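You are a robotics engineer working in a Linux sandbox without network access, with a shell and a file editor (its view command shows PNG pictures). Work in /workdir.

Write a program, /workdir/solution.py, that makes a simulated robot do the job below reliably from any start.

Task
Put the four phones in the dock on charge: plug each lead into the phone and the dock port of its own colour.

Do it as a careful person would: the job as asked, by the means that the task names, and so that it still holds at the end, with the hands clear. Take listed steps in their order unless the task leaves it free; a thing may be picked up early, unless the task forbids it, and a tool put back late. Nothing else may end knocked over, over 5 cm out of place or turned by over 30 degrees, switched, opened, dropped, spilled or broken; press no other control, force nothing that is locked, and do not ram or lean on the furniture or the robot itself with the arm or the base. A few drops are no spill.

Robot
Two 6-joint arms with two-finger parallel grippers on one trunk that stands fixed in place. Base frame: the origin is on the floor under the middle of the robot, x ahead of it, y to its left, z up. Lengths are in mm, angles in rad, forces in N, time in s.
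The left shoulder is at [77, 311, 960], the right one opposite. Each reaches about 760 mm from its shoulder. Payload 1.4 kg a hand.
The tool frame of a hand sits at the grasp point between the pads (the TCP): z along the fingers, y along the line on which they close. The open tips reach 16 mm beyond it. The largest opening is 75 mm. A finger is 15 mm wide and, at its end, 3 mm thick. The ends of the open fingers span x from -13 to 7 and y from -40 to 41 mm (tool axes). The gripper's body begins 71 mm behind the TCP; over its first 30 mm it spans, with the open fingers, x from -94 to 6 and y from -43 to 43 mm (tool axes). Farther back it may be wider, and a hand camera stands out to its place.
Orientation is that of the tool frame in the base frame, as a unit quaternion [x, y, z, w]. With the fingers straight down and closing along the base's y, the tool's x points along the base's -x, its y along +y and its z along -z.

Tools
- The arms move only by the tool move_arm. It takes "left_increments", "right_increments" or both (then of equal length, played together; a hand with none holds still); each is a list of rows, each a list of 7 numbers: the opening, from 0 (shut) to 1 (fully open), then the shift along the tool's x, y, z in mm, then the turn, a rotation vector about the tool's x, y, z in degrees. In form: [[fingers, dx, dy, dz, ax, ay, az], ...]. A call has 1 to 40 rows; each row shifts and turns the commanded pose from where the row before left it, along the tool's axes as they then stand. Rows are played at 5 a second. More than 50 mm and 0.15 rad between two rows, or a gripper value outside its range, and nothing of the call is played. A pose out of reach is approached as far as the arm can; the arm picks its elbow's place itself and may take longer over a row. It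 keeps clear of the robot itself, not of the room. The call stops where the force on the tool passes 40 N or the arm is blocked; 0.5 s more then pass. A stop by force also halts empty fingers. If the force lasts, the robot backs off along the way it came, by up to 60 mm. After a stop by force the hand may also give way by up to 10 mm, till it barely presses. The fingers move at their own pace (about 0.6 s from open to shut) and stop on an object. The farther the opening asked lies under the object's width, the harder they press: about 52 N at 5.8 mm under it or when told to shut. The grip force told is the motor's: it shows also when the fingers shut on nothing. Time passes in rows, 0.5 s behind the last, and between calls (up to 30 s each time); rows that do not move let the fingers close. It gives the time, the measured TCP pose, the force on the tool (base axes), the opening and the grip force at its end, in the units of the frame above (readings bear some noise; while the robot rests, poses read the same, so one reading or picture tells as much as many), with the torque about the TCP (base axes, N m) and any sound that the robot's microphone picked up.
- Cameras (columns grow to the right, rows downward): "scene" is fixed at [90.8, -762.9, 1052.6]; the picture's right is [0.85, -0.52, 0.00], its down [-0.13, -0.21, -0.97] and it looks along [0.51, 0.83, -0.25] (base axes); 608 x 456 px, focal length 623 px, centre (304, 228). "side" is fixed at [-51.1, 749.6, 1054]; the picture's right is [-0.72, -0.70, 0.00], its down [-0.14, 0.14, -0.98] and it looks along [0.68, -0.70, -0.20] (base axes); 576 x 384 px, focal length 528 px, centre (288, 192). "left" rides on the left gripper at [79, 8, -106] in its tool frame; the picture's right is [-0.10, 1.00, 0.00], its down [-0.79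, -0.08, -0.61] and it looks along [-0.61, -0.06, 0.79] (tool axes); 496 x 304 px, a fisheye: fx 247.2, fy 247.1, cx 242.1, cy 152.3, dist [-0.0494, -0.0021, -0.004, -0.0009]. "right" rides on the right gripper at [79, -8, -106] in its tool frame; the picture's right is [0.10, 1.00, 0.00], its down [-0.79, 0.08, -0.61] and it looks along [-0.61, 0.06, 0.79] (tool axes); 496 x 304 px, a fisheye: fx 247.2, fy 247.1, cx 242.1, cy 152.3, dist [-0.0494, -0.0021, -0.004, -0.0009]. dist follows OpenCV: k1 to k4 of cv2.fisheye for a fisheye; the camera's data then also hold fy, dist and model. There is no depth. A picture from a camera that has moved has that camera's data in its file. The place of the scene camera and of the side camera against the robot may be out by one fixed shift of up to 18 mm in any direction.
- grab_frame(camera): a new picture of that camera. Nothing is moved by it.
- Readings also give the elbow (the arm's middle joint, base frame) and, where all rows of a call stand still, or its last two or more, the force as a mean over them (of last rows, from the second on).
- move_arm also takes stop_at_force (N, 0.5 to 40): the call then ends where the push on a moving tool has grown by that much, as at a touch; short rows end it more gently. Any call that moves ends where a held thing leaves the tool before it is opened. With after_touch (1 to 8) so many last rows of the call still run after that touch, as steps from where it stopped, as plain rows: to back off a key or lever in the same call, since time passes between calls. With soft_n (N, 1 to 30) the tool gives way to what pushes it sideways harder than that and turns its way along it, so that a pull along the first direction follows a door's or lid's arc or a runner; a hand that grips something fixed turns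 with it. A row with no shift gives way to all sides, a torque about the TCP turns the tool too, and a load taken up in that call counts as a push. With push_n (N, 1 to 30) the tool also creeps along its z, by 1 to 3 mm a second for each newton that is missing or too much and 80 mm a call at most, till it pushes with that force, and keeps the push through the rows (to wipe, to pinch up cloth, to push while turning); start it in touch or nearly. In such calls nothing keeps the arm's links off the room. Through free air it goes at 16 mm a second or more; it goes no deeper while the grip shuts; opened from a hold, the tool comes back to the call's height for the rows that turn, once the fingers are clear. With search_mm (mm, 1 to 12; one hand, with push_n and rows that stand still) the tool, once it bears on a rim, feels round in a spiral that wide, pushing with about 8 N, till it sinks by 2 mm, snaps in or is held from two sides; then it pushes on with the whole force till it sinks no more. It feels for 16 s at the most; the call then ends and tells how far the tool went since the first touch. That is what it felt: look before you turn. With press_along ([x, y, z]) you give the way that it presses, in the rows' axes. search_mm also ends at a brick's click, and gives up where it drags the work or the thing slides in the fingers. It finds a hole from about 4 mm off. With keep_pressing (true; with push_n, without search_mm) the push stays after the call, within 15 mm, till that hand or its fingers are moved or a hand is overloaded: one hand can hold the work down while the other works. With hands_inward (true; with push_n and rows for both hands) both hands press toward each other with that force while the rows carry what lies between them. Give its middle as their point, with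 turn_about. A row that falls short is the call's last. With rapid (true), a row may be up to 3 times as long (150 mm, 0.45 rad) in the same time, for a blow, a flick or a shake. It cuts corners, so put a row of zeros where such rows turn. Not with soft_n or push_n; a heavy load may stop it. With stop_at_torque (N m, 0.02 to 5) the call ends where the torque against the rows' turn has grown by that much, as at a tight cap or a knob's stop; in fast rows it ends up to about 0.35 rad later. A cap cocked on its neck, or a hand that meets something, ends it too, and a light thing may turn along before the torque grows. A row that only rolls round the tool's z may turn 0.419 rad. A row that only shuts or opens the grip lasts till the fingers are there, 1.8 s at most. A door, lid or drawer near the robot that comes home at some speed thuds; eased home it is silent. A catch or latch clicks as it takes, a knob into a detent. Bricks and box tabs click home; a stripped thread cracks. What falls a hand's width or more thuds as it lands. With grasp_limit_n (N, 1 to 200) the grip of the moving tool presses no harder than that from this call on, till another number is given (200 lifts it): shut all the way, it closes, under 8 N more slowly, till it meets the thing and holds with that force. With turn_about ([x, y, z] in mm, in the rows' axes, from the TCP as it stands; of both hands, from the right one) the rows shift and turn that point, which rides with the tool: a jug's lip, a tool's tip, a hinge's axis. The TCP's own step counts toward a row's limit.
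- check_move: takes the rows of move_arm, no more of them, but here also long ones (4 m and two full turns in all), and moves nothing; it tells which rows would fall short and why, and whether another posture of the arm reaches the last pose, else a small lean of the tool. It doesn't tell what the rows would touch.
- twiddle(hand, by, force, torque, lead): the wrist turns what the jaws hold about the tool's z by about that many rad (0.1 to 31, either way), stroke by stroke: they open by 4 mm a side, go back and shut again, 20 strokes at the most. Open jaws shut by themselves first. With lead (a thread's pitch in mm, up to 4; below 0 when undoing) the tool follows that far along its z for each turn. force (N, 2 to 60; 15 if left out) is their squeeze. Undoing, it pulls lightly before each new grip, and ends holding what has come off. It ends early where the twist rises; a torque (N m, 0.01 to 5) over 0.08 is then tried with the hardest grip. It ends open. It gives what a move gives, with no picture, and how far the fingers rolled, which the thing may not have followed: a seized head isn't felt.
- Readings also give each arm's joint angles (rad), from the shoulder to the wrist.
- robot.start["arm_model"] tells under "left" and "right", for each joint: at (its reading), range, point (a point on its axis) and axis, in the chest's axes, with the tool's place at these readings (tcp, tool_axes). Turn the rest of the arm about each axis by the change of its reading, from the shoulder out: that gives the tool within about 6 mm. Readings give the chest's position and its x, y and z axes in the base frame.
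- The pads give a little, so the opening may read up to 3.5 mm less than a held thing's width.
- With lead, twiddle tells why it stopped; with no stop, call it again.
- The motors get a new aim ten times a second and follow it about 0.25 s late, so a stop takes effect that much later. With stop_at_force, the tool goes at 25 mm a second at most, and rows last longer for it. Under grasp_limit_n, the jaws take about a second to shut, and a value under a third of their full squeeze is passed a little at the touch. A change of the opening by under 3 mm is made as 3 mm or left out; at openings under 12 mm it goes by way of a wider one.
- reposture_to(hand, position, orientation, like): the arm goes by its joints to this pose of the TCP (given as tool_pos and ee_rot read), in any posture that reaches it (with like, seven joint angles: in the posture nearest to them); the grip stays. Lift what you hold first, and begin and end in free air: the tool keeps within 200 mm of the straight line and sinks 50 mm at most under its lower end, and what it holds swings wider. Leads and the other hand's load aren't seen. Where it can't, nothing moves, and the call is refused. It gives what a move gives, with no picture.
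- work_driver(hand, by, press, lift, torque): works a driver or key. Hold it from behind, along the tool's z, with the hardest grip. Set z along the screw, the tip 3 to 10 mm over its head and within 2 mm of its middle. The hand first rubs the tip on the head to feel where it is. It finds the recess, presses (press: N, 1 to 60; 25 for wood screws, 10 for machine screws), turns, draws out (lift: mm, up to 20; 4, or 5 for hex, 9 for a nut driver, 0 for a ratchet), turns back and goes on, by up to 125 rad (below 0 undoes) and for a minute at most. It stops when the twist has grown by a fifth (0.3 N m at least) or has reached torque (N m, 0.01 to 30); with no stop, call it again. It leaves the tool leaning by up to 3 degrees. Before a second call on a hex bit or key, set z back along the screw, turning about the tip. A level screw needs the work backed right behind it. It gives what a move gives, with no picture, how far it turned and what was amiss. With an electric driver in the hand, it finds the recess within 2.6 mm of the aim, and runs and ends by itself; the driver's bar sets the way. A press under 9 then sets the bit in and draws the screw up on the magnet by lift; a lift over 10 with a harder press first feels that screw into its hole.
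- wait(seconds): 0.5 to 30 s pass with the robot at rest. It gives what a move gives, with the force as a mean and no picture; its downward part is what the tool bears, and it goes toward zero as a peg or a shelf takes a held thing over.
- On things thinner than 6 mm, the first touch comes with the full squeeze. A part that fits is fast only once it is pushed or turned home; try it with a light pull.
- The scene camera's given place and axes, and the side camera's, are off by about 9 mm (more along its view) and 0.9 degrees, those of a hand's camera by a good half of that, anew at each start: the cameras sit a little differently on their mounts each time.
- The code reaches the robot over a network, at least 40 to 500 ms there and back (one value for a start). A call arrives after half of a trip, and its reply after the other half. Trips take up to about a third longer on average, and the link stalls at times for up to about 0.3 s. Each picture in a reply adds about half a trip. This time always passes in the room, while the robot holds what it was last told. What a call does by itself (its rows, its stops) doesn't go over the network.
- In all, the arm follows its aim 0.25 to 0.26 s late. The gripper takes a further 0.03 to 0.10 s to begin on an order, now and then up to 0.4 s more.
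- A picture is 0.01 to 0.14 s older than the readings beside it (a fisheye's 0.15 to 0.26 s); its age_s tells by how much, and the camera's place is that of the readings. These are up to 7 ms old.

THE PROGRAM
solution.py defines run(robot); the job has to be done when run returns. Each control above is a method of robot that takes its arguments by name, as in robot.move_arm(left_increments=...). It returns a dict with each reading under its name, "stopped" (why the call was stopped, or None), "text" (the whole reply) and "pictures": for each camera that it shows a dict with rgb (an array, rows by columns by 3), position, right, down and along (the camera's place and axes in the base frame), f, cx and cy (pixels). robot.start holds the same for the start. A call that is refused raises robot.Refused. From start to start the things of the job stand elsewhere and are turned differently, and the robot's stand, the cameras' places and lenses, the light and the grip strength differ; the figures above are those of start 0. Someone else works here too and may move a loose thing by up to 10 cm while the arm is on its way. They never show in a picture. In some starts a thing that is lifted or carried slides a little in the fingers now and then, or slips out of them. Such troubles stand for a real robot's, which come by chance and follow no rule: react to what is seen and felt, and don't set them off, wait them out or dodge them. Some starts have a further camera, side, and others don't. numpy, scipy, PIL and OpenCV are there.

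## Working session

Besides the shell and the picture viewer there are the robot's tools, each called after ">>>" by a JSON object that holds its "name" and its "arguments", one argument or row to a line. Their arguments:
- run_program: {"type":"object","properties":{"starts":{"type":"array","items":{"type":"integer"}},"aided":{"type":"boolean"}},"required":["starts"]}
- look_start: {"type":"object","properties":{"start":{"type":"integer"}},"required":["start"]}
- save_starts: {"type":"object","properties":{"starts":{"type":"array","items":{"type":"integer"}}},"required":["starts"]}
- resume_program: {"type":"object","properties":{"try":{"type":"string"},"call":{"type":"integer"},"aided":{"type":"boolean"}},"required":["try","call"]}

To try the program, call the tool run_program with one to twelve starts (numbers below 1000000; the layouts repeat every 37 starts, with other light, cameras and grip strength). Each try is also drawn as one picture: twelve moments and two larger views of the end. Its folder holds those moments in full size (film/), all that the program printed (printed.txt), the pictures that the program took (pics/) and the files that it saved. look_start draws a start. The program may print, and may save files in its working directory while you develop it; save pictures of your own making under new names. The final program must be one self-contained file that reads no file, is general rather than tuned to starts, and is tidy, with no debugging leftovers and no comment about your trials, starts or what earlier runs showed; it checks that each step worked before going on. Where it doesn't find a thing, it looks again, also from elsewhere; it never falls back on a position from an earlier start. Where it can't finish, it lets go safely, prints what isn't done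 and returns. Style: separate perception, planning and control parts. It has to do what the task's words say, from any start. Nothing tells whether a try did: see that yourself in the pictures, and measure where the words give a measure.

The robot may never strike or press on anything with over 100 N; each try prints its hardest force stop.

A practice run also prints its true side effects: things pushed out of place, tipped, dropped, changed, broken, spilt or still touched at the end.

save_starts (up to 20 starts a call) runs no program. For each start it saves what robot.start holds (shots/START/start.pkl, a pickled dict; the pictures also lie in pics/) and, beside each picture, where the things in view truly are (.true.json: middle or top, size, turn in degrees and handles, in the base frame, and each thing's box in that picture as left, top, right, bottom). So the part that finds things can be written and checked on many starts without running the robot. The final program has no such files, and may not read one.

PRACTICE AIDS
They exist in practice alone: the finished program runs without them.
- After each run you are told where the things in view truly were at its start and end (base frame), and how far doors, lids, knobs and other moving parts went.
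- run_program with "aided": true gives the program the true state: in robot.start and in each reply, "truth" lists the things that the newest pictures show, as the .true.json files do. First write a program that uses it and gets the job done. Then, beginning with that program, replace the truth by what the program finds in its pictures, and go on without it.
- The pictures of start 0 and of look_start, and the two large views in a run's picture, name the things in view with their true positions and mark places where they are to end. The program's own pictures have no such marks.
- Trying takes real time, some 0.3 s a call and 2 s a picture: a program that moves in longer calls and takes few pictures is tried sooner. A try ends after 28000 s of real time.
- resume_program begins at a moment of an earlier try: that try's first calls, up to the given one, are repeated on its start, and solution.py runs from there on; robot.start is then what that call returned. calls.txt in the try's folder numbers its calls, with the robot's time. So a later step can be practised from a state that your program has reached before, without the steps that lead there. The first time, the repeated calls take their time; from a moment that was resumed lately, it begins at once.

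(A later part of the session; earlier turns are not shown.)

```bash
cd /workdir; cat src/b_perception.py
```

```text
# ======================================================================================
# Perception
# ======================================================================================

# log(R/G) and log(B/G) of the four colours, then of grey, wood and other things around.
HUES = np.array([[0.2, -1.55], [0.42, 0.75], [-0.8, -0.5], [0.72, -1.1],
                 [0, 0], [0.14, -0.6], [-0.55, 0.12], [-0.45, 0.5], [0.8, -0.2], [-0.2, -0.5]])
DARK = -1

# Points on the edges of a model, with the way out of its paint, the way along the edge and the
# index of the paint's colour (or DARK).
Outline = namedtuple("Outline", "points outward along paint")
Fit = namedtuple("Fit", "values pose information inliers share")


def join(outlines):
    return Outline(*(np.concatenate(parts) for parts in zip(*outlines)))


def select(outline, keep):
    return Outline(*(part[keep] for part in outline))


def edge(start, end, places, outward, paint):
    start, end = np.asarray(start, float), np.asarray(end, float)
    count = len(places)
    return Outline(start + np.outer(places, end - start), np.tile(outward, (count, 1)).astype(float),
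                   np.tile(unit(end - start), (count, 1)), np.full(count, paint))


def rectangle(middle, half_u, half_v, counts, paint, hole=False):
    """The outline of a painted rectangle, or of a rectangular hole in paint."""
    sides = []
    for across, along, count in ((half_v, half_u, counts[0]), (half_u, half_v, counts[1])):
        places = np.linspace(0.14, 0.86, count) if count > 1 else [0.5]
        for side in (across, -across):
            sides.append(edge(middle + side - along, middle + side + along, places,
                              unit(-side if hole else side), paint))
    return join(sides)


def dock_outline(paints):
    """The coloured squares on the dock's front and the ports in them."""
    parts = []
    for y, paint in zip(DOCK_PORTS_Y, paints):
        port = np.array([0, y, DOCK_PORT_Z])
        parts.append(rectangle(port - 0.8 * Z_AXIS, 15 * Y_AXIS, 14.65 * Z_AXIS, (8, 8), paint))
        parts.append(rectangle(port, 7.05 * Y_AXIS, 3.25 * Z_AXIS, (5, 1), paint, hole=True))
    return join(parts)


def phone_outline(slot, paint):
    """A phone's port and screen."""
    y = PHONE_PORTS_Y[slot]
    return join([rectangle(np.array([0, y, PHONE_PORT_Z]), 5.5 * Y_AXIS, 2.2 * Z_AXIS, (4, 2), paint, hole=True),
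                 rectangle(np.array([69.8, y, DOCK_TOP]), 63.7 * X_AXIS, 30.5 * Y_AXIS, (14, 6), paint, hole=True)])


def fingertip_outline(opening):
    """The fingertips as the hand's own camera sees them, in the hand frame."""
    parts = []
    for side in (1, -1):
        corners = np.array([[0, 5.6, -16], [0, 2.75, 0], [0, 0, 0], [-11, 0, -0.2], [-23, 0, -13.6]])
        corners[:, 1] = side * (corners[:, 1] + opening / 2)
        places = (np.linspace(0.05, 0.88, 8), (0.35, 0.5, 0.65), np.linspace(0.25, 0.9, 4), np.linspace(0.15, 0.95, 6))
        outwards = (side * Y_AXIS, Z_AXIS, -side * Y_AXIS, -side * Y_AXIS)
        parts += [edge(a, b, p, o, DARK) for a, b, p, o in zip(corners, corners[1:], places, outwards)]
    return join(parts)


def plug_outline(shape, paint, eye):
    """The silhouette of a plug's body from eye, less what its cord hides.

    The plug frame has its origin where the metal tip leaves the body, and x along the tip.
    """
    half = np.array([shape.length, shape.width, shape.height]) / 2 - PLUG_ROUNDING
    middle = np.array([-shape.length / 2, 0, 0])
    parts = []
    for axis, count in enumerate((7, 9, 4)):
        along = np.eye(3)[axis]
        for signs in itertools.product((1, -1), repeat=2):
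            corner = np.insert(np.array(signs, float), axis, 0.0)
            centre = middle + corner * half
            normal = unit(np.cross(along, eye - centre))
            normal *= np.sign(normal @ corner)
            if np.all(normal * corner >= 0):
                rim, reach = centre + PLUG_ROUNDING * normal, along * (half[axis] - 0.8)
                parts.append(edge(rim - reach, rim + reach, np.linspace(0, 1, count), normal, paint))
    outline = join(parts)
    cord = np.outer(-shape.length - np.arange(0, 22, 2.0), X_AXIS) - eye
    sights = unit(outline.points - eye)
    misses = np.linalg.norm(np.cross(sights[:, None], cord[None]), axis=2)
    return select(outline, (misses > np.interp(np.arange(11), (0, 5), (4.2, 3.3))).all(axis=1))


class Picture:
    """A picture of a hand camera, with its lens and a map of how like each colour it is."""

    def __init__(self, data):
        self.rgb = data["rgb"].astype(np.float32)
        self.focal = np.array([data["f"], data.get("fy", data["f"])])
        self.centre = np.array([data["cx"], data["cy"]])
        self.lens = np.r_[np.array(data["dist"])[::-1], 1.0]
        self.read_pose = frame(rotation_of([data["right"], data["down"], data["along"]]), data["position"])
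        smooth = cv2.GaussianBlur(self.rgb, (0, 0), 0.7) + 3
        hue = np.log(smooth[..., [0, 2]] / smooth[..., 1:2])
        distance = ((hue[:, :, None] - HUES.astype(np.float32)) ** 2).sum(axis=-1) / (2 * 0.22 ** 2)
        weight = np.exp(distance.min(axis=-1, keepdims=True) - distance)
        self.brightness = smooth.max(axis=-1)
        lit = (cv2.GaussianBlur(self.brightness, (0, 0), 1.5) > 12).astype(np.float32)
        self.visible = cv2.erode(lit, np.ones((7, 7), np.uint8), borderValue=0)
        self.likeness = (weight / weight.sum(axis=-1, keepdims=True))[..., :4] * lit[..., None]

    def project(self, points):
        radius = np.hypot(points[..., 0], points[..., 1]) + 1e-9
        angle = np.arctan2(radius, points[..., 2])
        bent = np.where(angle < 1.45, angle * np.polyval(self.lens, angle ** 2), 9.0)
        return points[..., :2] * (bent / radius)[..., None] * self.focal + self.centre

    @staticmethod
    def sample(image, pixels):
        flat = pixels.reshape(-1, 2).astype(np.float32)
        grid = np.vstack([flat, np.zeros((-len(flat) % 512, 2), np.float32)]).reshape(-1, 512, 2)
        values = cv2.remap(image, grid, None, cv2.INTER_LINEAR).reshape(-1, *image.shape[2:])
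        return values[:len(flat)].reshape(pixels.shape[:-1] + image.shape[2:])

    def hide_fingers(self, hand_in_camera, opening):
        """Take what the fingers cover out of the visible part."""
        for side in (1, -1):
            rings = [[[x, side * (opening / 2 + y), z] for x, y in ((0, 0), (0, thick), (far, 0), (far / 2, thick))]
                     for z, far, thick in FINGER_SECTIONS]
            for low, high in zip(rings, rings[1:]):
                hull = cv2.convexHull(np.rint(self.project(carry(hand_in_camera, low + high))).astype(np.int32))
                cv2.fillConvexPoly(self.visible, hull, 0.0)
                cv2.polylines(self.visible, [hull], True, 0.0, 3)


def find_edges(picture, pose, outline, reach, masked):
    """Search across each point of an outline for its edge, up to reach pixels either way.

    Returns the places found, the directions of search and which of them can be trusted.
    """
    pixels = picture.project(carry(pose, outline.points))
    along = unit(picture.project(carry(pose, outline.points + outline.along)) - pixels)
    across = np.c_[along[:, 1], -along[:, 0]]
    scale = ((picture.project(carry(pose, outline.points + outline.outward)) - pixels) * across).sum(axis=1)
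    across *= np.sign(scale)[:, None]
    steps = np.arange(-reach - 3, reach + 3.01, 0.5)
    line = pixels[:, None] + steps[:, None] * across[:, None]
    rgb = sum(picture.sample(picture.rgb, line + 0.8 * k * along[:, None]) for k in (-1, 0, 1)) / 3
    change = 2 * gaussian_filter1d(rgb, 1.2, axis=1, order=1)
    contrast = np.linalg.norm(change - 0.6 * change.mean(axis=2, keepdims=True), axis=2)
    inner, outer = slice(2, -10), slice(10, -2)
    if outline.paint[0] == DARK:
        light = rgb.max(axis=2)
        fitting = 1.0 * (light[:, outer] > 1.4 * light[:, inner]) * (light[:, inner] < 110)
    else:
        likeness = np.take_along_axis(picture.sample(picture.likeness, line), outline.paint[:, None, None], 2)[..., 0]
        colour = np.linalg.norm(rgb - rgb.mean(axis=2, keepdims=True), axis=2) * likeness
        fitting = np.where((likeness[:, inner] > 0.3) & (colour[:, outer] < 0.6 * colour[:, inner]), 1.0, 0.25 * (reach <= 2))
    fitting *= (contrast[:, 6:-6] >= contrast[:, 5:-7]) & (contrast[:, 6:-6] > contrast[:, 7:-5])
    score = fitting * contrast[:, 6:-6] * np.exp(-0.5 * (steps[6:-6] / (0.8 * reach)) ** 2)
    rows, best = np.arange(len(pixels)), score.argmax(axis=1) + 6
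    before, peak, after = contrast[rows, best - 1], contrast[rows, best], contrast[rows, best + 1]
    offset = steps[best] + 0.25 * np.clip((before - after) / np.minimum(before - 2 * peak + after, -1e-6), -2, 2)
    seen = np.abs(scale) > 0.25
    if masked:
        seen &= picture.sample(picture.visible, pixels) > 0.99
    return pixels + offset[:, None] * across, across, seen & (score.max(axis=1) > 1.2), seen


def fit_outline(picture, outline, place, spread, start=None, reaches=(3, 2, 1.5), masked=True):
    """Fit a model's edges to a picture.

    place(values) is the model's pose in the camera, and the values are expected to be zero
    within spread. outline is an Outline, or a function of the camera's place in the model.
    """
    spread = np.asarray(spread, float)
    values = np.zeros(len(spread)) if start is None else np.array(start, float)
    for reach in reaches:
        pose = place(values)
        edges = outline(invert(pose)[:3, 3]) if callable(outline) else outline
        found, across, good, seen = find_edges(picture, pose, edges, reach, masked)
        points, found, across = edges.points[good], found[good], across[good]
        noise = max(0.4, reach / 4)

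        def misfit(trial):
            return ((picture.project(carry(place(trial), points)) - found) * across).sum(axis=1) / noise

        for _ in range(4):
            error = misfit(values)
            slopes = np.stack([(misfit(values + 0.01 * step) - error) / 0.01 for step in np.eye(len(values))], axis=1)
            weighted = slopes.T / (1 + error ** 2)
            information = weighted @ slopes / 2
            values -= np.linalg.solve(information + np.diag(spread ** -2), weighted @ error / 2 + values / spread ** 2)
    inliers = int((np.abs(misfit(values)) * noise < 0.7).sum())
    return Fit(values, place(values), information, inliers, inliers / max(1, seen.sum()))


def find_camera_mount(pictures, given_mount):
    """Where the camera truly sits on the hand, from pictures of the wide open fingers."""
    outline = fingertip_outline(FULL_OPENING)
    lateral = np.arange(-15, 15.1, 1.5)
    shifts = np.array(list(itertools.product(lateral, lateral, np.arange(-27, 27.1, 3))))
    to_camera = invert(given_mount)
    rim = carry(to_camera, outline.points)[None] - shifts[:, None]
    outward = 1.3 * outline.outward @ to_camera[:3, :3].T
    lens = pictures[0]
    inside, outside = lens.project(rim - outward), lens.project(rim + outward)
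    score = 0
    for picture in pictures:
        light = np.log(picture.brightness + 10)
        score = score + np.clip(picture.sample(light, outside) - picture.sample(light, inside), -0.3, 0.7).sum(axis=1)
    start = np.r_[shifts[score.argmax()], 0, 0, 0]
    fits = [fit_outline(picture, outline, lambda v: invert(given_mount @ twist(v)), [8, 8, 15, 0.4, 0.4, 0.4],
                        start, masked=False) for picture in pictures]
    best = max(fit.share for fit in fits)
    good = [fit.values for fit in fits if fit.share > 0.8 * best]
    return given_mount @ twist(np.median(good, axis=0)) if best > 0.6 else None


def dock_marks():
    """Points that show the colour of a slot (positive weight) or must not: x, y, z, slot, weight."""
    marks = []
    for slot, (port_y, phone_y) in enumerate(zip(DOCK_PORTS_Y, PHONE_PORTS_Y)):
        marks += [(0, port_y + y, DOCK_PORT_Z + z, slot, 1.0) for y in (-10, 10) for z in (-9, 8)]
        marks += [(0, port_y + y, DOCK_PORT_Z + z, slot, -0.7) for y, z in ((-24, 0), (24, 0), (0, -23))]
        marks += [(0, phone_y + y, PHONE_PORT_Z + 1, slot, 1.0) for y in (-26, -14, 14, 26)]
        marks += [(x, phone_y + y, DOCK_TOP - 1, slot, 0.7) for x in (20, 55, 90, 125) for y in (-33.5, 33.5)]
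        marks += [(x, phone_y + y, DOCK_TOP, slot, -0.7) for x in (22, 110) for y in (-16, 16)]
    return np.array(marks, float)


def score_dock_poses(picture, poses, blur):
    """For each pose of the dock in the camera, how well each slot shows each colour."""
    marks = dock_marks()
    points = np.einsum("kij,nj->kni", poses[:, :3, :3], marks[:, :3]) + poses[:, None, :3, 3]
    shown = picture.sample(cv2.GaussianBlur(picture.likeness, (0, 0), blur), picture.project(points))
    return (shown * marks[:, 4, None].astype(np.float32)).reshape(len(poses), 4, -1, 4).sum(axis=2)


def search_dock(picture, camera):
    """Search the bench for the dock. Returns its pose in camera's frame of reference and the
    colours of its slots from left to right, or None."""
    orders = np.array(list(itertools.permutations(range(4))))
    to_camera = invert(camera)
    best, spans = np.array([470.0, 0.0, BENCH_HEIGHT, 0.0]), ((220, 7), (330, 7), (0, 1), (24, 6))
    for blur in (3.0, 1.5, 0.8):
        grid = best + np.array(list(itertools.product(*(np.arange(-s, s + 0.1, step) for s, step in spans))))
        turns = Rotation.from_rotvec(np.outer(grid[:, 3], Z_AXIS), degrees=True).as_matrix()
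        poses = np.tile(np.eye(4), (len(grid), 1, 1))
        poses[:, :3, :3], poses[:, :3, 3] = turns, grid[:, :3]
        shown = np.concatenate([score_dock_poses(picture, to_camera @ part, blur)
                                for part in np.array_split(poses, 1 + len(poses) // 4000)])
        totals = shown[:, np.arange(4), orders].sum(axis=2)
        index, order = np.unravel_index(totals.argmax(), totals.shape)
        best, spans = grid[index], ((18, 3), (18, 3), (18, 6), (6, 1.5))
    if totals.max() < 14 or np.sort(shown[index, np.arange(4), orders[order]])[1] < 1.5:
        return None
    return level(*best), tuple(orders[order])


def fit_dock(picture, hand, mount, paints, doubt):
    """Fit the dock's edges; the values are the correction of the expected hand pose, whose
    covariance is doubt."""
    outline = join([dock_outline(paints)] + [phone_outline(slot, paint) for slot, paint in enumerate(paints)])
    spread = 2 * np.sqrt(np.diag(doubt)) + 0.3

    def place(values):
        return invert(hand @ twist(values) @ mount)

    fit = fit_outline(picture, outline, place, spread)
    start, scatter = np.zeros(6), np.linalg.cholesky(doubt + 1e-4 * np.eye(6))
    if fit.share < 0.75:
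        random = np.random.default_rng(0)
        for size, blur in ((1.3, 3.0), (0.5, 1.5), (0.2, 0.8)):
            trials = start + size * random.normal(size=(1500, 6)) @ scatter.T
            shown = score_dock_poses(picture, np.array([place(trial) for trial in trials]), blur)
            start = trials[shown[:, np.arange(4), paints].sum(axis=1).argmax()]
        fit = max(fit, fit_outline(picture, outline, place, spread, start, (5, 3, 2, 1.5)), key=lambda f: f.inliers)
    return fit


def fit_plug(picture, camera, shape, paint, pose, spread, reaches=(3, 2, 1.5), masked=True):
    """Fit a plug's silhouette near an expected pose. Returns the fit and the pose found."""
    centre = frame(origin=(-shape.length / 2, 0, 0))
    fit = fit_outline(picture, lambda eye: plug_outline(shape, paint, eye),
                      lambda v: invert(camera) @ pose @ centre @ twist(v) @ invert(centre),
                      spread, reaches=reaches, masked=masked)
    return fit, camera @ fit.pose


class BenchMap:
    """A picture's colours laid out on the bench at the height of a lying plug, 1 mm a cell."""

    def __init__(self, picture, camera, middle, radius):
        self.corner = np.asarray(middle[:2], float) - radius
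        x, y = np.meshgrid(*(self.corner[:, None] + np.arange(2 * radius + 1)))
        pixels = picture.project(carry(invert(camera), np.dstack([x, y, np.full_like(x, 4.5)])))
        eye = camera[:3, 3]
        steep = np.hypot(x - eye[0], y - eye[1]) < 2.2 * eye[2]
        behind_dock = np.zeros_like(steep)
        for share in np.linspace(0, min(1.0, DOCK_TOP / eye[2]), 8):
            at_x, at_y = x + share * (eye[0] - x), y + share * (eye[1] - y)
            behind_dock |= (at_x > 0) & (at_x < DOCK_DEPTH) & (np.abs(at_y) < DOCK_HALF_WIDTH)
        self.seen = (picture.sample(picture.visible, pixels) > 0.99) & steep & ~behind_dock
        self.likeness = picture.sample(picture.likeness, pixels) * self.seen[..., None]

    def at(self, paint, points):
        return Picture.sample(np.ascontiguousarray(self.likeness[..., paint]), np.asarray(points)[..., :2] - self.corner)

    def plug_candidates(self, paint, count):
        """The most plug-like places of a colour: the body's middle and its yaw."""
        x, y = np.meshgrid(*[np.arange(-24, 25.0)] * 2)
        yaws = np.arange(-180, 180, 7.5)
        image = np.ascontiguousarray(self.likeness[..., paint])
        scores = []
        for yaw in np.radians(yaws):
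            along, across = x * np.cos(yaw) + y * np.sin(yaw), np.abs(y * np.cos(yaw) - x * np.sin(yaw))
            body = (np.abs(along) < 11) & (across < 5.5)
            neck = (along < -14) & (along > -22) & (across < 2)
            flank = (np.abs(along) < 12) & (across > 11) & (across < 15)
            ahead = (along > 17) & (along < 22) & (across < 7)
            kernel = sum(weight * part / part.sum() for weight, part in ((1, body), (0.3, neck), (-0.7, flank), (-0.5, ahead)))
            scores.append(cv2.filter2D(image, -1, kernel.astype(np.float32), borderType=cv2.BORDER_CONSTANT))
        score = np.max(scores, axis=0)
        peaks = np.argwhere((score == maximum_filter(score, 17)) & (score > 0.55))
        peaks = sorted(peaks, key=lambda peak: -score[tuple(peak)])[:count]
        return [(self.corner + (column, row), yaws[np.argmax([s[row, column] for s in scores])]) for row, column in peaks]


def find_plugs(picture, camera, paint, middle, radius):
    """The plugs of a colour that lie on the bench, best first: (fit, shape, pose)."""
    bench = BenchMap(picture, camera, middle, radius)
    plugs = []
    for place, yaw in bench.plug_candidates(paint, 4):
        fits = []
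        for shape in (WIDE, SLIM):
            pose = level(*place, shape.height / 2, yaw) @ level(shape.length / 2, 0, 0)
            fit, pose = fit_plug(picture, camera, shape, paint, pose, [8, 8, 1.5, 2, 2, 15], (5, 3, 2, 1.5))
            fits.append((fit, shape, pose))
        best = max(fits, key=lambda entry: entry[0].share - abs(entry[0].values[2]) / 20)
        if best[0].share > 0.5 and best[0].inliers >= 10:
            plugs.append(best)
    return sorted(plugs, key=lambda entry: -entry[0].share)
```

```bash
cd /workdir; cat src/c_model.py; cat src/e_control.py
```

```text
# ======================================================================================
# Model of an arm
# ======================================================================================

class Chain:
    """An arm's kinematics as its motors read them: joint angles to hand pose in the base frame."""

    JOINTS = [0, 1, 3, 4, 5, 6]
    STIFFNESS = np.array([280.0, 300.0, 300.0, 15.0, 11.0, 10.0]) * 1000  # N mm / rad

    def __init__(self, start, side):
        model = start["arm_model"][side]
        chest = np.array(start["chest position"])
        self.rest = np.array(model["at"])[self.JOINTS]
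        self.limits = np.array(model["range"])[self.JOINTS]
        self.points = np.array(model["point"])[self.JOINTS] + chest
        self.axes = unit(np.array(model["axis"])[self.JOINTS])
        self.hand = frame(rotation_of(model["tool_axes"]), model["tcp"] + chest) @ frame(origin=TIP_CORNER)

    def forward(self, angles):
        """The hand pose and its Jacobian."""
        pose, points, axes = np.eye(4), [], []
        for point, axis, angle in zip(self.points, self.axes, angles - self.rest):
            points.append(carry(pose, point))
            axes.append(pose[:3, :3] @ axis)
            turn = cv2.Rodrigues(axis * angle)[0]
            pose = pose @ frame(turn, point - turn @ point)
        pose = pose @ self.hand
        return pose, np.c_[np.cross(axes, pose[:3, 3] - points), axes].T

    def inverse(self, target, angles):
        """The joint angles for a hand pose, found from angles near them, and by how much they miss it."""
        lever = np.repeat([1.0, 200.0], 3)
        for _ in range(30):
            pose, jacobian = self.forward(angles)
            turn = cv2.Rodrigues(target[:3, :3] @ pose[:3, :3].T)[0].ravel()
            miss = np.r_[target[:3, 3] - pose[:3, 3], turn] * lever
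            if np.linalg.norm(miss) < 0.003:
                break
            jacobian *= lever[:, None]
            step = np.linalg.solve(jacobian.T @ jacobian + 4 * np.eye(6), jacobian.T @ miss)
            angles = np.clip(angles + step * min(1.0, 0.4 / np.abs(step).max()), *self.limits.T)
        return angles, np.linalg.norm(miss)


class Calibration:
    """Where the hand truly is against the dock, given the joint readings: a Kalman filter.

    Its state is the dock's place and yaw in the base frame, the offsets of the joints, the
    offset of the hand, and a passing offset of the hand that fades as the arm moves on.
    """

    DOCK, JOINTS, HAND, PASSING = slice(0, 4), slice(4, 10), slice(10, 16), slice(16, 22)
    PASSING_SPREAD = np.repeat([1.5, 0.6], 3)

    def __init__(self, chain, dock):
        self.chain = chain
        self.state = np.r_[dock[:3, 3], heading(dock), np.zeros(18)]
        spread = np.r_[25, 25, 3, 7, 1.5, 1.5, 1.5, 3, 3, 3, 3, 3, 3, 1, 1, 1, self.PASSING_SPREAD]
        self.covariance = np.diag(spread ** 2.0)

    @property
    def dock(self):
        return level(*self.state[self.DOCK])

    def hand(self, angles, state=None):
        state = self.state if state is None else state
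        arm = self.chain.forward(angles + np.radians(state[self.JOINTS]))[0]
        return invert(level(*state[self.DOCK])) @ arm @ twist(state[self.HAND] + state[self.PASSING])

    def angles(self, hand, near):
        """The readings at which the hand has this pose, and by how much they miss it."""
        offsets = np.radians(self.state[self.JOINTS])
        target = self.dock @ hand @ invert(twist(self.state[self.HAND] + self.state[self.PASSING]))
        angles, miss = self.chain.inverse(target, near + offsets)
        return angles - offsets, miss

    def slopes(self, angles):
        back = invert(self.hand(angles))
        return np.stack([untwist(back @ self.hand(angles, self.state + 0.01 * step)) / 0.01
                         for step in np.eye(len(self.state))], axis=1)

    def doubt(self, angles):
        """The covariance of the hand's pose, in its own axes."""
        slopes = self.slopes(angles)
        return slopes @ self.covariance @ slopes.T

    def travel(self, distance):
        fading = np.ones(len(self.state))
        fading[self.PASSING] = np.exp(-distance / 200)
        self.state *= fading
        self.covariance *= np.outer(fading, fading)
        self.covariance[self.PASSING, self.PASSING] += np.diag((1 - fading[self.PASSING] ** 2) * self.PASSING_SPREAD ** 2)

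    def absorb(self, angles, hand, information):
        """Take in a measured pose of the hand, with the information in it (in the hand's axes)."""
        before = self.state.copy()
        for _ in range(2):
            slopes = self.slopes(angles)
            surprise = untwist(invert(self.hand(angles)) @ hand) + slopes @ (self.state - before)
            shared = self.covariance @ slopes.T
            gain = shared @ np.linalg.solve(np.eye(6) + information @ slopes @ shared, information)
            self.state = before + gain @ surprise
        self.covariance -= gain @ shared.T
        self.covariance = (self.covariance + self.covariance.T) / 2

# ======================================================================================
# Control
# ======================================================================================

class Arm:
    """One arm with its gripper and camera, moved by true hand poses in the dock frame."""

    def __init__(self, robot, side):
        self.robot, self.side = robot, side
        self.sign = 1 if side == "left" else -1
        self.chain = Chain(robot.start, side)
        self.calibration = Calibration(self.chain, level(0, 0, BENCH_HEIGHT))
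        self.paints = None
        self.opening = FULL_OPENING
        self.note(robot.start)
        self.command = self.read
        self.mount = self.given_mount = invert(self.read) @ Picture(robot.start["pictures"][side]).read_pose

    def note(self, reply):
        tool = frame(Rotation.from_quat(reply[self.side + "_ee_rot"]).as_matrix(), reply[self.side + "_tool_pos"])
        self.read = tool @ frame(origin=TIP_CORNER)
        self.angles = self.chain.inverse(self.read, np.array(reply[self.side + "_joint angles"])[Chain.JOINTS])[0]
        self.width = reply[self.side + "_gripper_width"]

    @property
    def hand(self):
        return self.calibration.hand(self.angles)

    @property
    def camera(self):
        return self.hand @ self.mount

    def reading_for(self, hand):
        return self.chain.forward(self.calibration.angles(hand, self.angles)[0])[0]

    def rows_through(self, readings, speed):
        rows, to_tool = [], frame(origin=-TIP_CORNER)
        for start, end in zip([self.command] + readings, readings):
            move = untwist(invert(start @ to_tool) @ end @ to_tool)
            count = 1 + int(max(np.linalg.norm(move[:3]), 5.5 * np.linalg.norm(move[3:])) / (speed / 5))
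            shift, turn = move[:3] / count, move[3:] / count
            for _ in range(count):
                rows.append([self.opening / FULL_OPENING, *shift.tolist(), *turn.tolist()])
                shift = shift @ twist([0, 0, 0, *turn])[:3, :3]
        return rows

    def play(self, readings, speed=100, rest=1, **options):
        """Send the arm through poses as its motors read them. Tells whether nothing held it up."""
        rows = self.rows_through(readings, speed) + [[self.opening / FULL_OPENING] + [0.0] * 6] * rest
        for first in range(0, len(rows), 40):
            before = self.read
            reply = self.robot.move_arm(**{self.side + "_increments": rows[first:first + 40]}, **options)
            self.note(reply)
            moved = untwist(invert(before) @ self.read)
            self.calibration.travel(np.linalg.norm(moved[:3]) + 3 * np.linalg.norm(moved[3:]))
            if reply["stopped"] or "out of reach" in reply["text"]:
                self.command = self.read
                return False
        if readings:
            self.command = readings[-1]
        return True

    def move(self, *hands, speed=200, **options):
        if not self.play([self.reading_for(hand) for hand in hands], speed, **options):
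            raise Trouble(f"the {self.side} arm was held up on its way")

    def can_reach(self, *hands):
        if any(self.calibration.angles(hand, self.angles)[1] > 0.5 for hand in hands):
            return False
        rows = self.rows_through([self.reading_for(hand) for hand in hands], 1e5)
        return "fall short" not in self.robot.check_move(**{self.side + "_increments": rows})["text"]

    def set_opening(self, opening):
        self.opening = opening
        self.play([], rest=3)

    def settle(self, hand, point=(0, 0, 0), tolerance=(1.0, 1.0, 1.0), tries=5):
        """Work off the joints' lag until a point of the hand is where this pose puts it."""
        for _ in range(tries):
            miss = carry(hand, point) - carry(self.hand, point)
            if np.all(np.abs(miss) < tolerance) and np.linalg.norm(untwist(invert(hand) @ self.hand)[3:]) < 1.2:
                return True
            self.play([self.reading_for(hand) @ invert(self.read) @ self.command])
        return False

    def snap(self):
        return Picture(self.robot.grab_frame(camera=self.side)["pictures"][self.side])

    def look(self):
        """Take a picture; if it shows the dock, learn from it where the hand is."""
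        picture = self.snap()
        picture.hide_fingers(invert(self.mount), self.width)
        self.sighting = None
        if self.paints:
            hand = self.hand
            fit = fit_dock(picture, hand, self.mount, self.paints, self.calibration.doubt(self.angles))
            if fit.share > 0.65 and fit.inliers > 40:
                self.calibration.absorb(self.angles, hand @ twist(fit.values), fit.information)
                self.sighting = fit
        return picture


def locate_dock(arm):
    """Find where the camera sits on the hand, then find the dock and calibrate the arm on it."""
    arm.opening = FULL_OPENING
    pictures = [Picture(arm.robot.start["pictures"][arm.side])]
    for x, y, z, yaw, tilt in ((330, 90, 200, 0, 15), (330, -20, 220, 0, 20), (380, 120, 200, -10, 25), (300, 200, 240, -15, 10)):
        arm.calibration, arm.paints = Calibration(arm.chain, level(0, 0, BENCH_HEIGHT)), None
        arm.move(hand_pose((x, arm.sign * y, z), arm.sign * yaw, tilt), rest=2)
        pictures.append(arm.snap())
        mount = find_camera_mount(pictures, arm.given_mount)
        if mount is None:
            continue
        arm.mount = mount
        pictures[-1].hide_fingers(invert(mount), arm.width)
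        found = search_dock(pictures[-1], arm.read @ mount)
        if found is None:
            continue
        arm.calibration, arm.paints = Calibration(arm.chain, found[0]), found[1]
        sightings = []
        for x, y, z, yaw, tilt in ((-20, 30, 140, 0, 10), (-10, 60, 90, 20, 25), (-15, 190, 90, -25, 10)):
            arm.move(hand_pose((x, arm.sign * y, z), arm.sign * yaw, tilt), rest=2)
            pictures.append(arm.look())
            sightings.append(arm.sighting)
        if all(sightings):
            mount = find_camera_mount(pictures, arm.given_mount)
            arm.mount = arm.mount if mount is None else mount
            return
    raise Trouble(f"the {arm.side} camera did not find the dock")


def touch_bench(arm, hand):
    """Lower the fingertips from a little above this pose till they stand on the bench."""
    above = shifted(hand, 5 * Z_AXIS)
    arm.move(above, speed=100)
    arm.settle(above)
    offset = invert(arm.read) @ arm.command
    for height in np.arange(1.0, -14, -2.0):
        arm.play([arm.reading_for(shifted(hand, height * Z_AXIS)) @ offset], speed=30)
        if arm.hand[2, 3] - height > 2.2:
            return
    raise Trouble("the fingers did not meet the bench")
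```

```bash
cd /workdir; cat dev/harness.py dev/dbg.py dev/sheet.py dev/build.sh; cat solution.py
```

```text
"""dev only: wraps the robot to log every call"""
import sys,pickle,time,traceback
sys.path.insert(0,'/workdir/dev')
import core
from core import *
np.set_printoptions(precision=2,suppress=True,linewidth=220)
OUT=[None]
def P(*a):
    if OUT[0] is None: OUT[0]=open('out.txt','w')
    print(*a,file=OUT[0],flush=True)
class Spy:
    def __init__(s,robot):
        s.robot=robot; s.start=robot.start; s.Refused=robot.Refused; s.n=0; s.T={}; s.last=robot.start; s.upd(robot.start); s.t0=time.time(); s.pics=0
    def upd(s,r):
        for t in r.get('truth',[]): s.T[t['name']]=t
    def __getattr__(s,name):
        f=getattr(s.robot,name)
        def g(**k):
            r=f(**k); s.n+=1; s.upd(r)
            if 'left_tool_pos' in r: s.last=r
            if r.get('stopped') or 'out of reach' in r['text'] and name=='move_arm': P('   !!',s.n,r.get('stopped'),[l for l in r['text'].split('\n') if 'reach' in l])
            return r
        return g
    def show(s,name):
        t=s.T.get(name,{}); return f"{t.get('centre')} yaw {t.get('yaw')} tilt {t.get('tilt')}"
def dump(name,obj):
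    pickle.dump(obj,open(name+'.pkl','wb'))
def keep(arm,picture,tag,**more):
    """save a picture with the arm's state"""
    dump('%03d_%s'%(arm.robot.n,tag),dict(rgb=picture.rgb.astype(np.uint8),data=picture.data,hand=arm.hand,mount=arm.mount,width=arm.width,read=arm.read,angles=arm.angles,truth=dict(arm.robot.T),**more))
_init=Picture.__init__
def init(self,data): _init(self,data); self.data=data
Picture.__init__=init
def pose6(T): return np.r_[T[:3,3],Rotation.from_matrix(T[:3,:3]).as_euler('ZYX',degrees=True)]
def hand6(H): return np.r_[H[:3,3],Rotation.from_matrix(H[:3,:3]@np.diag([-1,1,-1])).as_euler('ZYX',degrees=True)]
def freeze(name,arms,**more):
    rs=[a.robot for a in arms]
    for a in arms: a.robot=None
    dump(name,dict(arms=arms,n=rs[0].n,**more))
    for a,r in zip(arms,rs): a.robot=r
    P('frozen',name,'at call',rs[0].n)
def thaw(path,spy):
    d=pickle.load(open(path,'rb'))
    for a in d['arms']: a.robot=spy
    spy.n=d['n']; return d
def nudge(a,hand,dF,tip,gain=1):
    qc=a.chain.inverse(a.command,a.angles)[0]; J=a.chain.forward(a.angles)[1]
    F=a.calibration.dock[:3,:3]@dF; W=np.r_[F,np.cross(a.read[:3,:3]@tip,F)]
    qc=qc+gain*(a.calibration.angles(hand,a.angles)[0]-a.angles)+J.T@W/Chain.STIFFNESS
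    return a.play([a.chain.forward(qc)[0]],speed=40)
def torques(a):
    r=a.robot.last; F=np.array(r[a.side+'_force']); T=np.array(r[a.side+'_ft_torque'])*1000; J=a.chain.forward(a.angles)[1]
    W=np.r_[F,T+np.cross(a.read[:3,:3]@-TIP_CORNER,F)]
    return (-J.T@W/1000)[:5],((a.chain.inverse(a.command,a.angles)[0]-a.angles)*1000)[:5].round(0)
import sys,pickle,json,glob,time
sys.path.insert(0,'/workdir/dev')
from core import *
np.set_printoptions(precision=2,suppress=True,linewidth=220)
def read_hand(r,h): return frame(Rotation.from_quat(r[h+'_ee_rot']).as_matrix(),r[h+'_tool_pos'])@frame(origin=TIP_CORNER)
def views(run):
    L=pickle.load(open(run+'/log.pkl','rb')); out=[]; TT={}
    for k,r in L:
        for t in r.get('truth',[]): TT.setdefault(t['name'],t)
        if k!='pic': last=r; continue
        for c,p in r['pictures'].items():
            if c in('left','right'): out.append((c,p,last))
    return L[0][1],TT,out
def true_dock(TT):
    t=TT['charging dock']; return level(*t['centre'][:2],720,t['yaw']+90)@level(-72,0,0)
def true_plug(t,shape): return level(*t['centre'][:2],720+shape.height/2,t['yaw']+90)@level((45 if shape is WIDE else 40)/2-shape.tip,0,0)
def canvas(pic,k,gamma=.7): return cv2.resize((255*(pic.rgb/255)**gamma).astype(np.uint8),None,fx=k,fy=k,interpolation=cv2.INTER_CUBIC)[...,::-1].copy()
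def dots(im,uv,k,col=(255,255,255),r=12):
    for u in uv:
        if np.abs(u).max()<2000: cv2.circle(im,tuple(np.int32(((u+.5)*k-.5)*16)),r,col,-1,cv2.LINE_AA,4)
def grid(ims,cols):
    H=max(i.shape[0] for i in ims);W=max(i.shape[1] for i in ims)
    ims=[cv2.copyMakeBorder(i,0,H-i.shape[0],0,W-i.shape[1],0) for i in ims]
    while len(ims)%cols: ims.append(ims[0]*0)
    return np.vstack([np.hstack(ims[i:i+cols]) for i in range(0,len(ims),cols)])
def load_pic(path):
    d=json.load(open(path[:-4]+'.json')); d['rgb']=cv2.imread(path)[...,::-1].copy(); return Picture(d)
def kept(path):
    d=pickle.load(open(path,'rb')); p=Picture(d['data']); p.hide_fingers(invert(d['mount']),d['width']); return p,d
def zoom(pic,centre,half,k,marks=(),gamma=.5):
    x0,y0=int(centre[0]-half[0]),int(centre[1]-half[1])
    im=cv2.warpAffine((255*(pic.rgb/255)**gamma).astype(np.uint8),np.array([[k,0,-k*x0+(k-1)/2],[0,k,-k*y0+(k-1)/2]],float),(2*half[0]*k,2*half[1]*k),flags=cv2.INTER_CUBIC)[...,::-1].copy()
    for uv,col in marks: dots(im,np.asarray(uv)-(x0,y0),k,col,20)
    return im
def plug_marks(pic,pose,shape,paint,masked=False):
    o=plug_outline(shape,paint,invert(pose)[:3,3]); f,a,g,s=find_edges(pic,pose,o,3,masked)
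    return [(pic.project(carry(pose,o.points)),(255,255,255)),(f[g],(0,255,0))]
import sys,cv2,glob,numpy as np,os
# sheet.py out cols scale files...
out,cols,k=sys.argv[1],int(sys.argv[2]),float(sys.argv[3])
ims=[]
for f in sys.argv[4:]:
    im=cv2.imread(f)
    if os.environ.get('CROP'):
        x0,y0,x1,y1=map(int,os.environ['CROP'].split(',')); im=im[y0:y1,x0:x1]
    im=cv2.resize(im,None,fx=k,fy=k,interpolation=cv2.INTER_CUBIC if k>1 else cv2.INTER_AREA)
    cv2.putText(im,os.path.basename(f)[:-4],(3,14),0,0.5,(0,0,255),1)
    ims.append(im)
H=max(i.shape[0] for i in ims);W=max(i.shape[1] for i in ims)
ims=[cv2.copyMakeBorder(i,0,H-i.shape[0],0,W-i.shape[1],0) for i in ims]
while len(ims)%cols: ims.append(ims[0]*0)
cv2.imwrite(out,np.vstack([np.hstack(ims[i:i+cols]) for i in range(0,len(ims),cols)]))
#!/bin/bash
cd /workdir; cat src/[a-z]_*.py > dev/core.py
import sys; sys.path.insert(0,'/workdir/dev')
from harness import *
def run(robot):
    robot=Spy(robot); L,R=Arm(robot,'left'),Arm(robot,'right')
    R.move(hand_pose((330,-400,230),0,10))
    look=Arm.look
    def look2(a):
        H=a.hand; p=look(a); keep(a,p,a.side,dock=a.calibration.dock,sighted=a.sighting is not None)
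        P(robot.n,a.side,hand6(a.hand).round(0),untwist(invert(H)@a.hand).round(1),a.sighting and (a.sighting.inliers,round(a.sighting.share,2))); return p
    Arm.look=look2
    for a in (L,R):
        try: locate_dock(a)
        except Trouble as e: P(e); continue
        P('dock',a.calibration.state[:10],[int(p) for p in a.paints],untwist(invert(a.given_mount)@a.mount)[:3])
        for x,y,tilt in ((20,300,5),(150,290,15),(190,250,30)):
            H=hand_pose((x,a.sign*y,120),0,tilt)
            while not a.can_reach(H) and H[0,3]>0: H=shifted(H,[-20,-5*a.sign,0])
            a.move(H,rest=2); a.look()
        a.move(invert(a.calibration.dock)@hand_pose((330,400*a.sign,950),0,10))
    P(time.time()-robot.t0)
```

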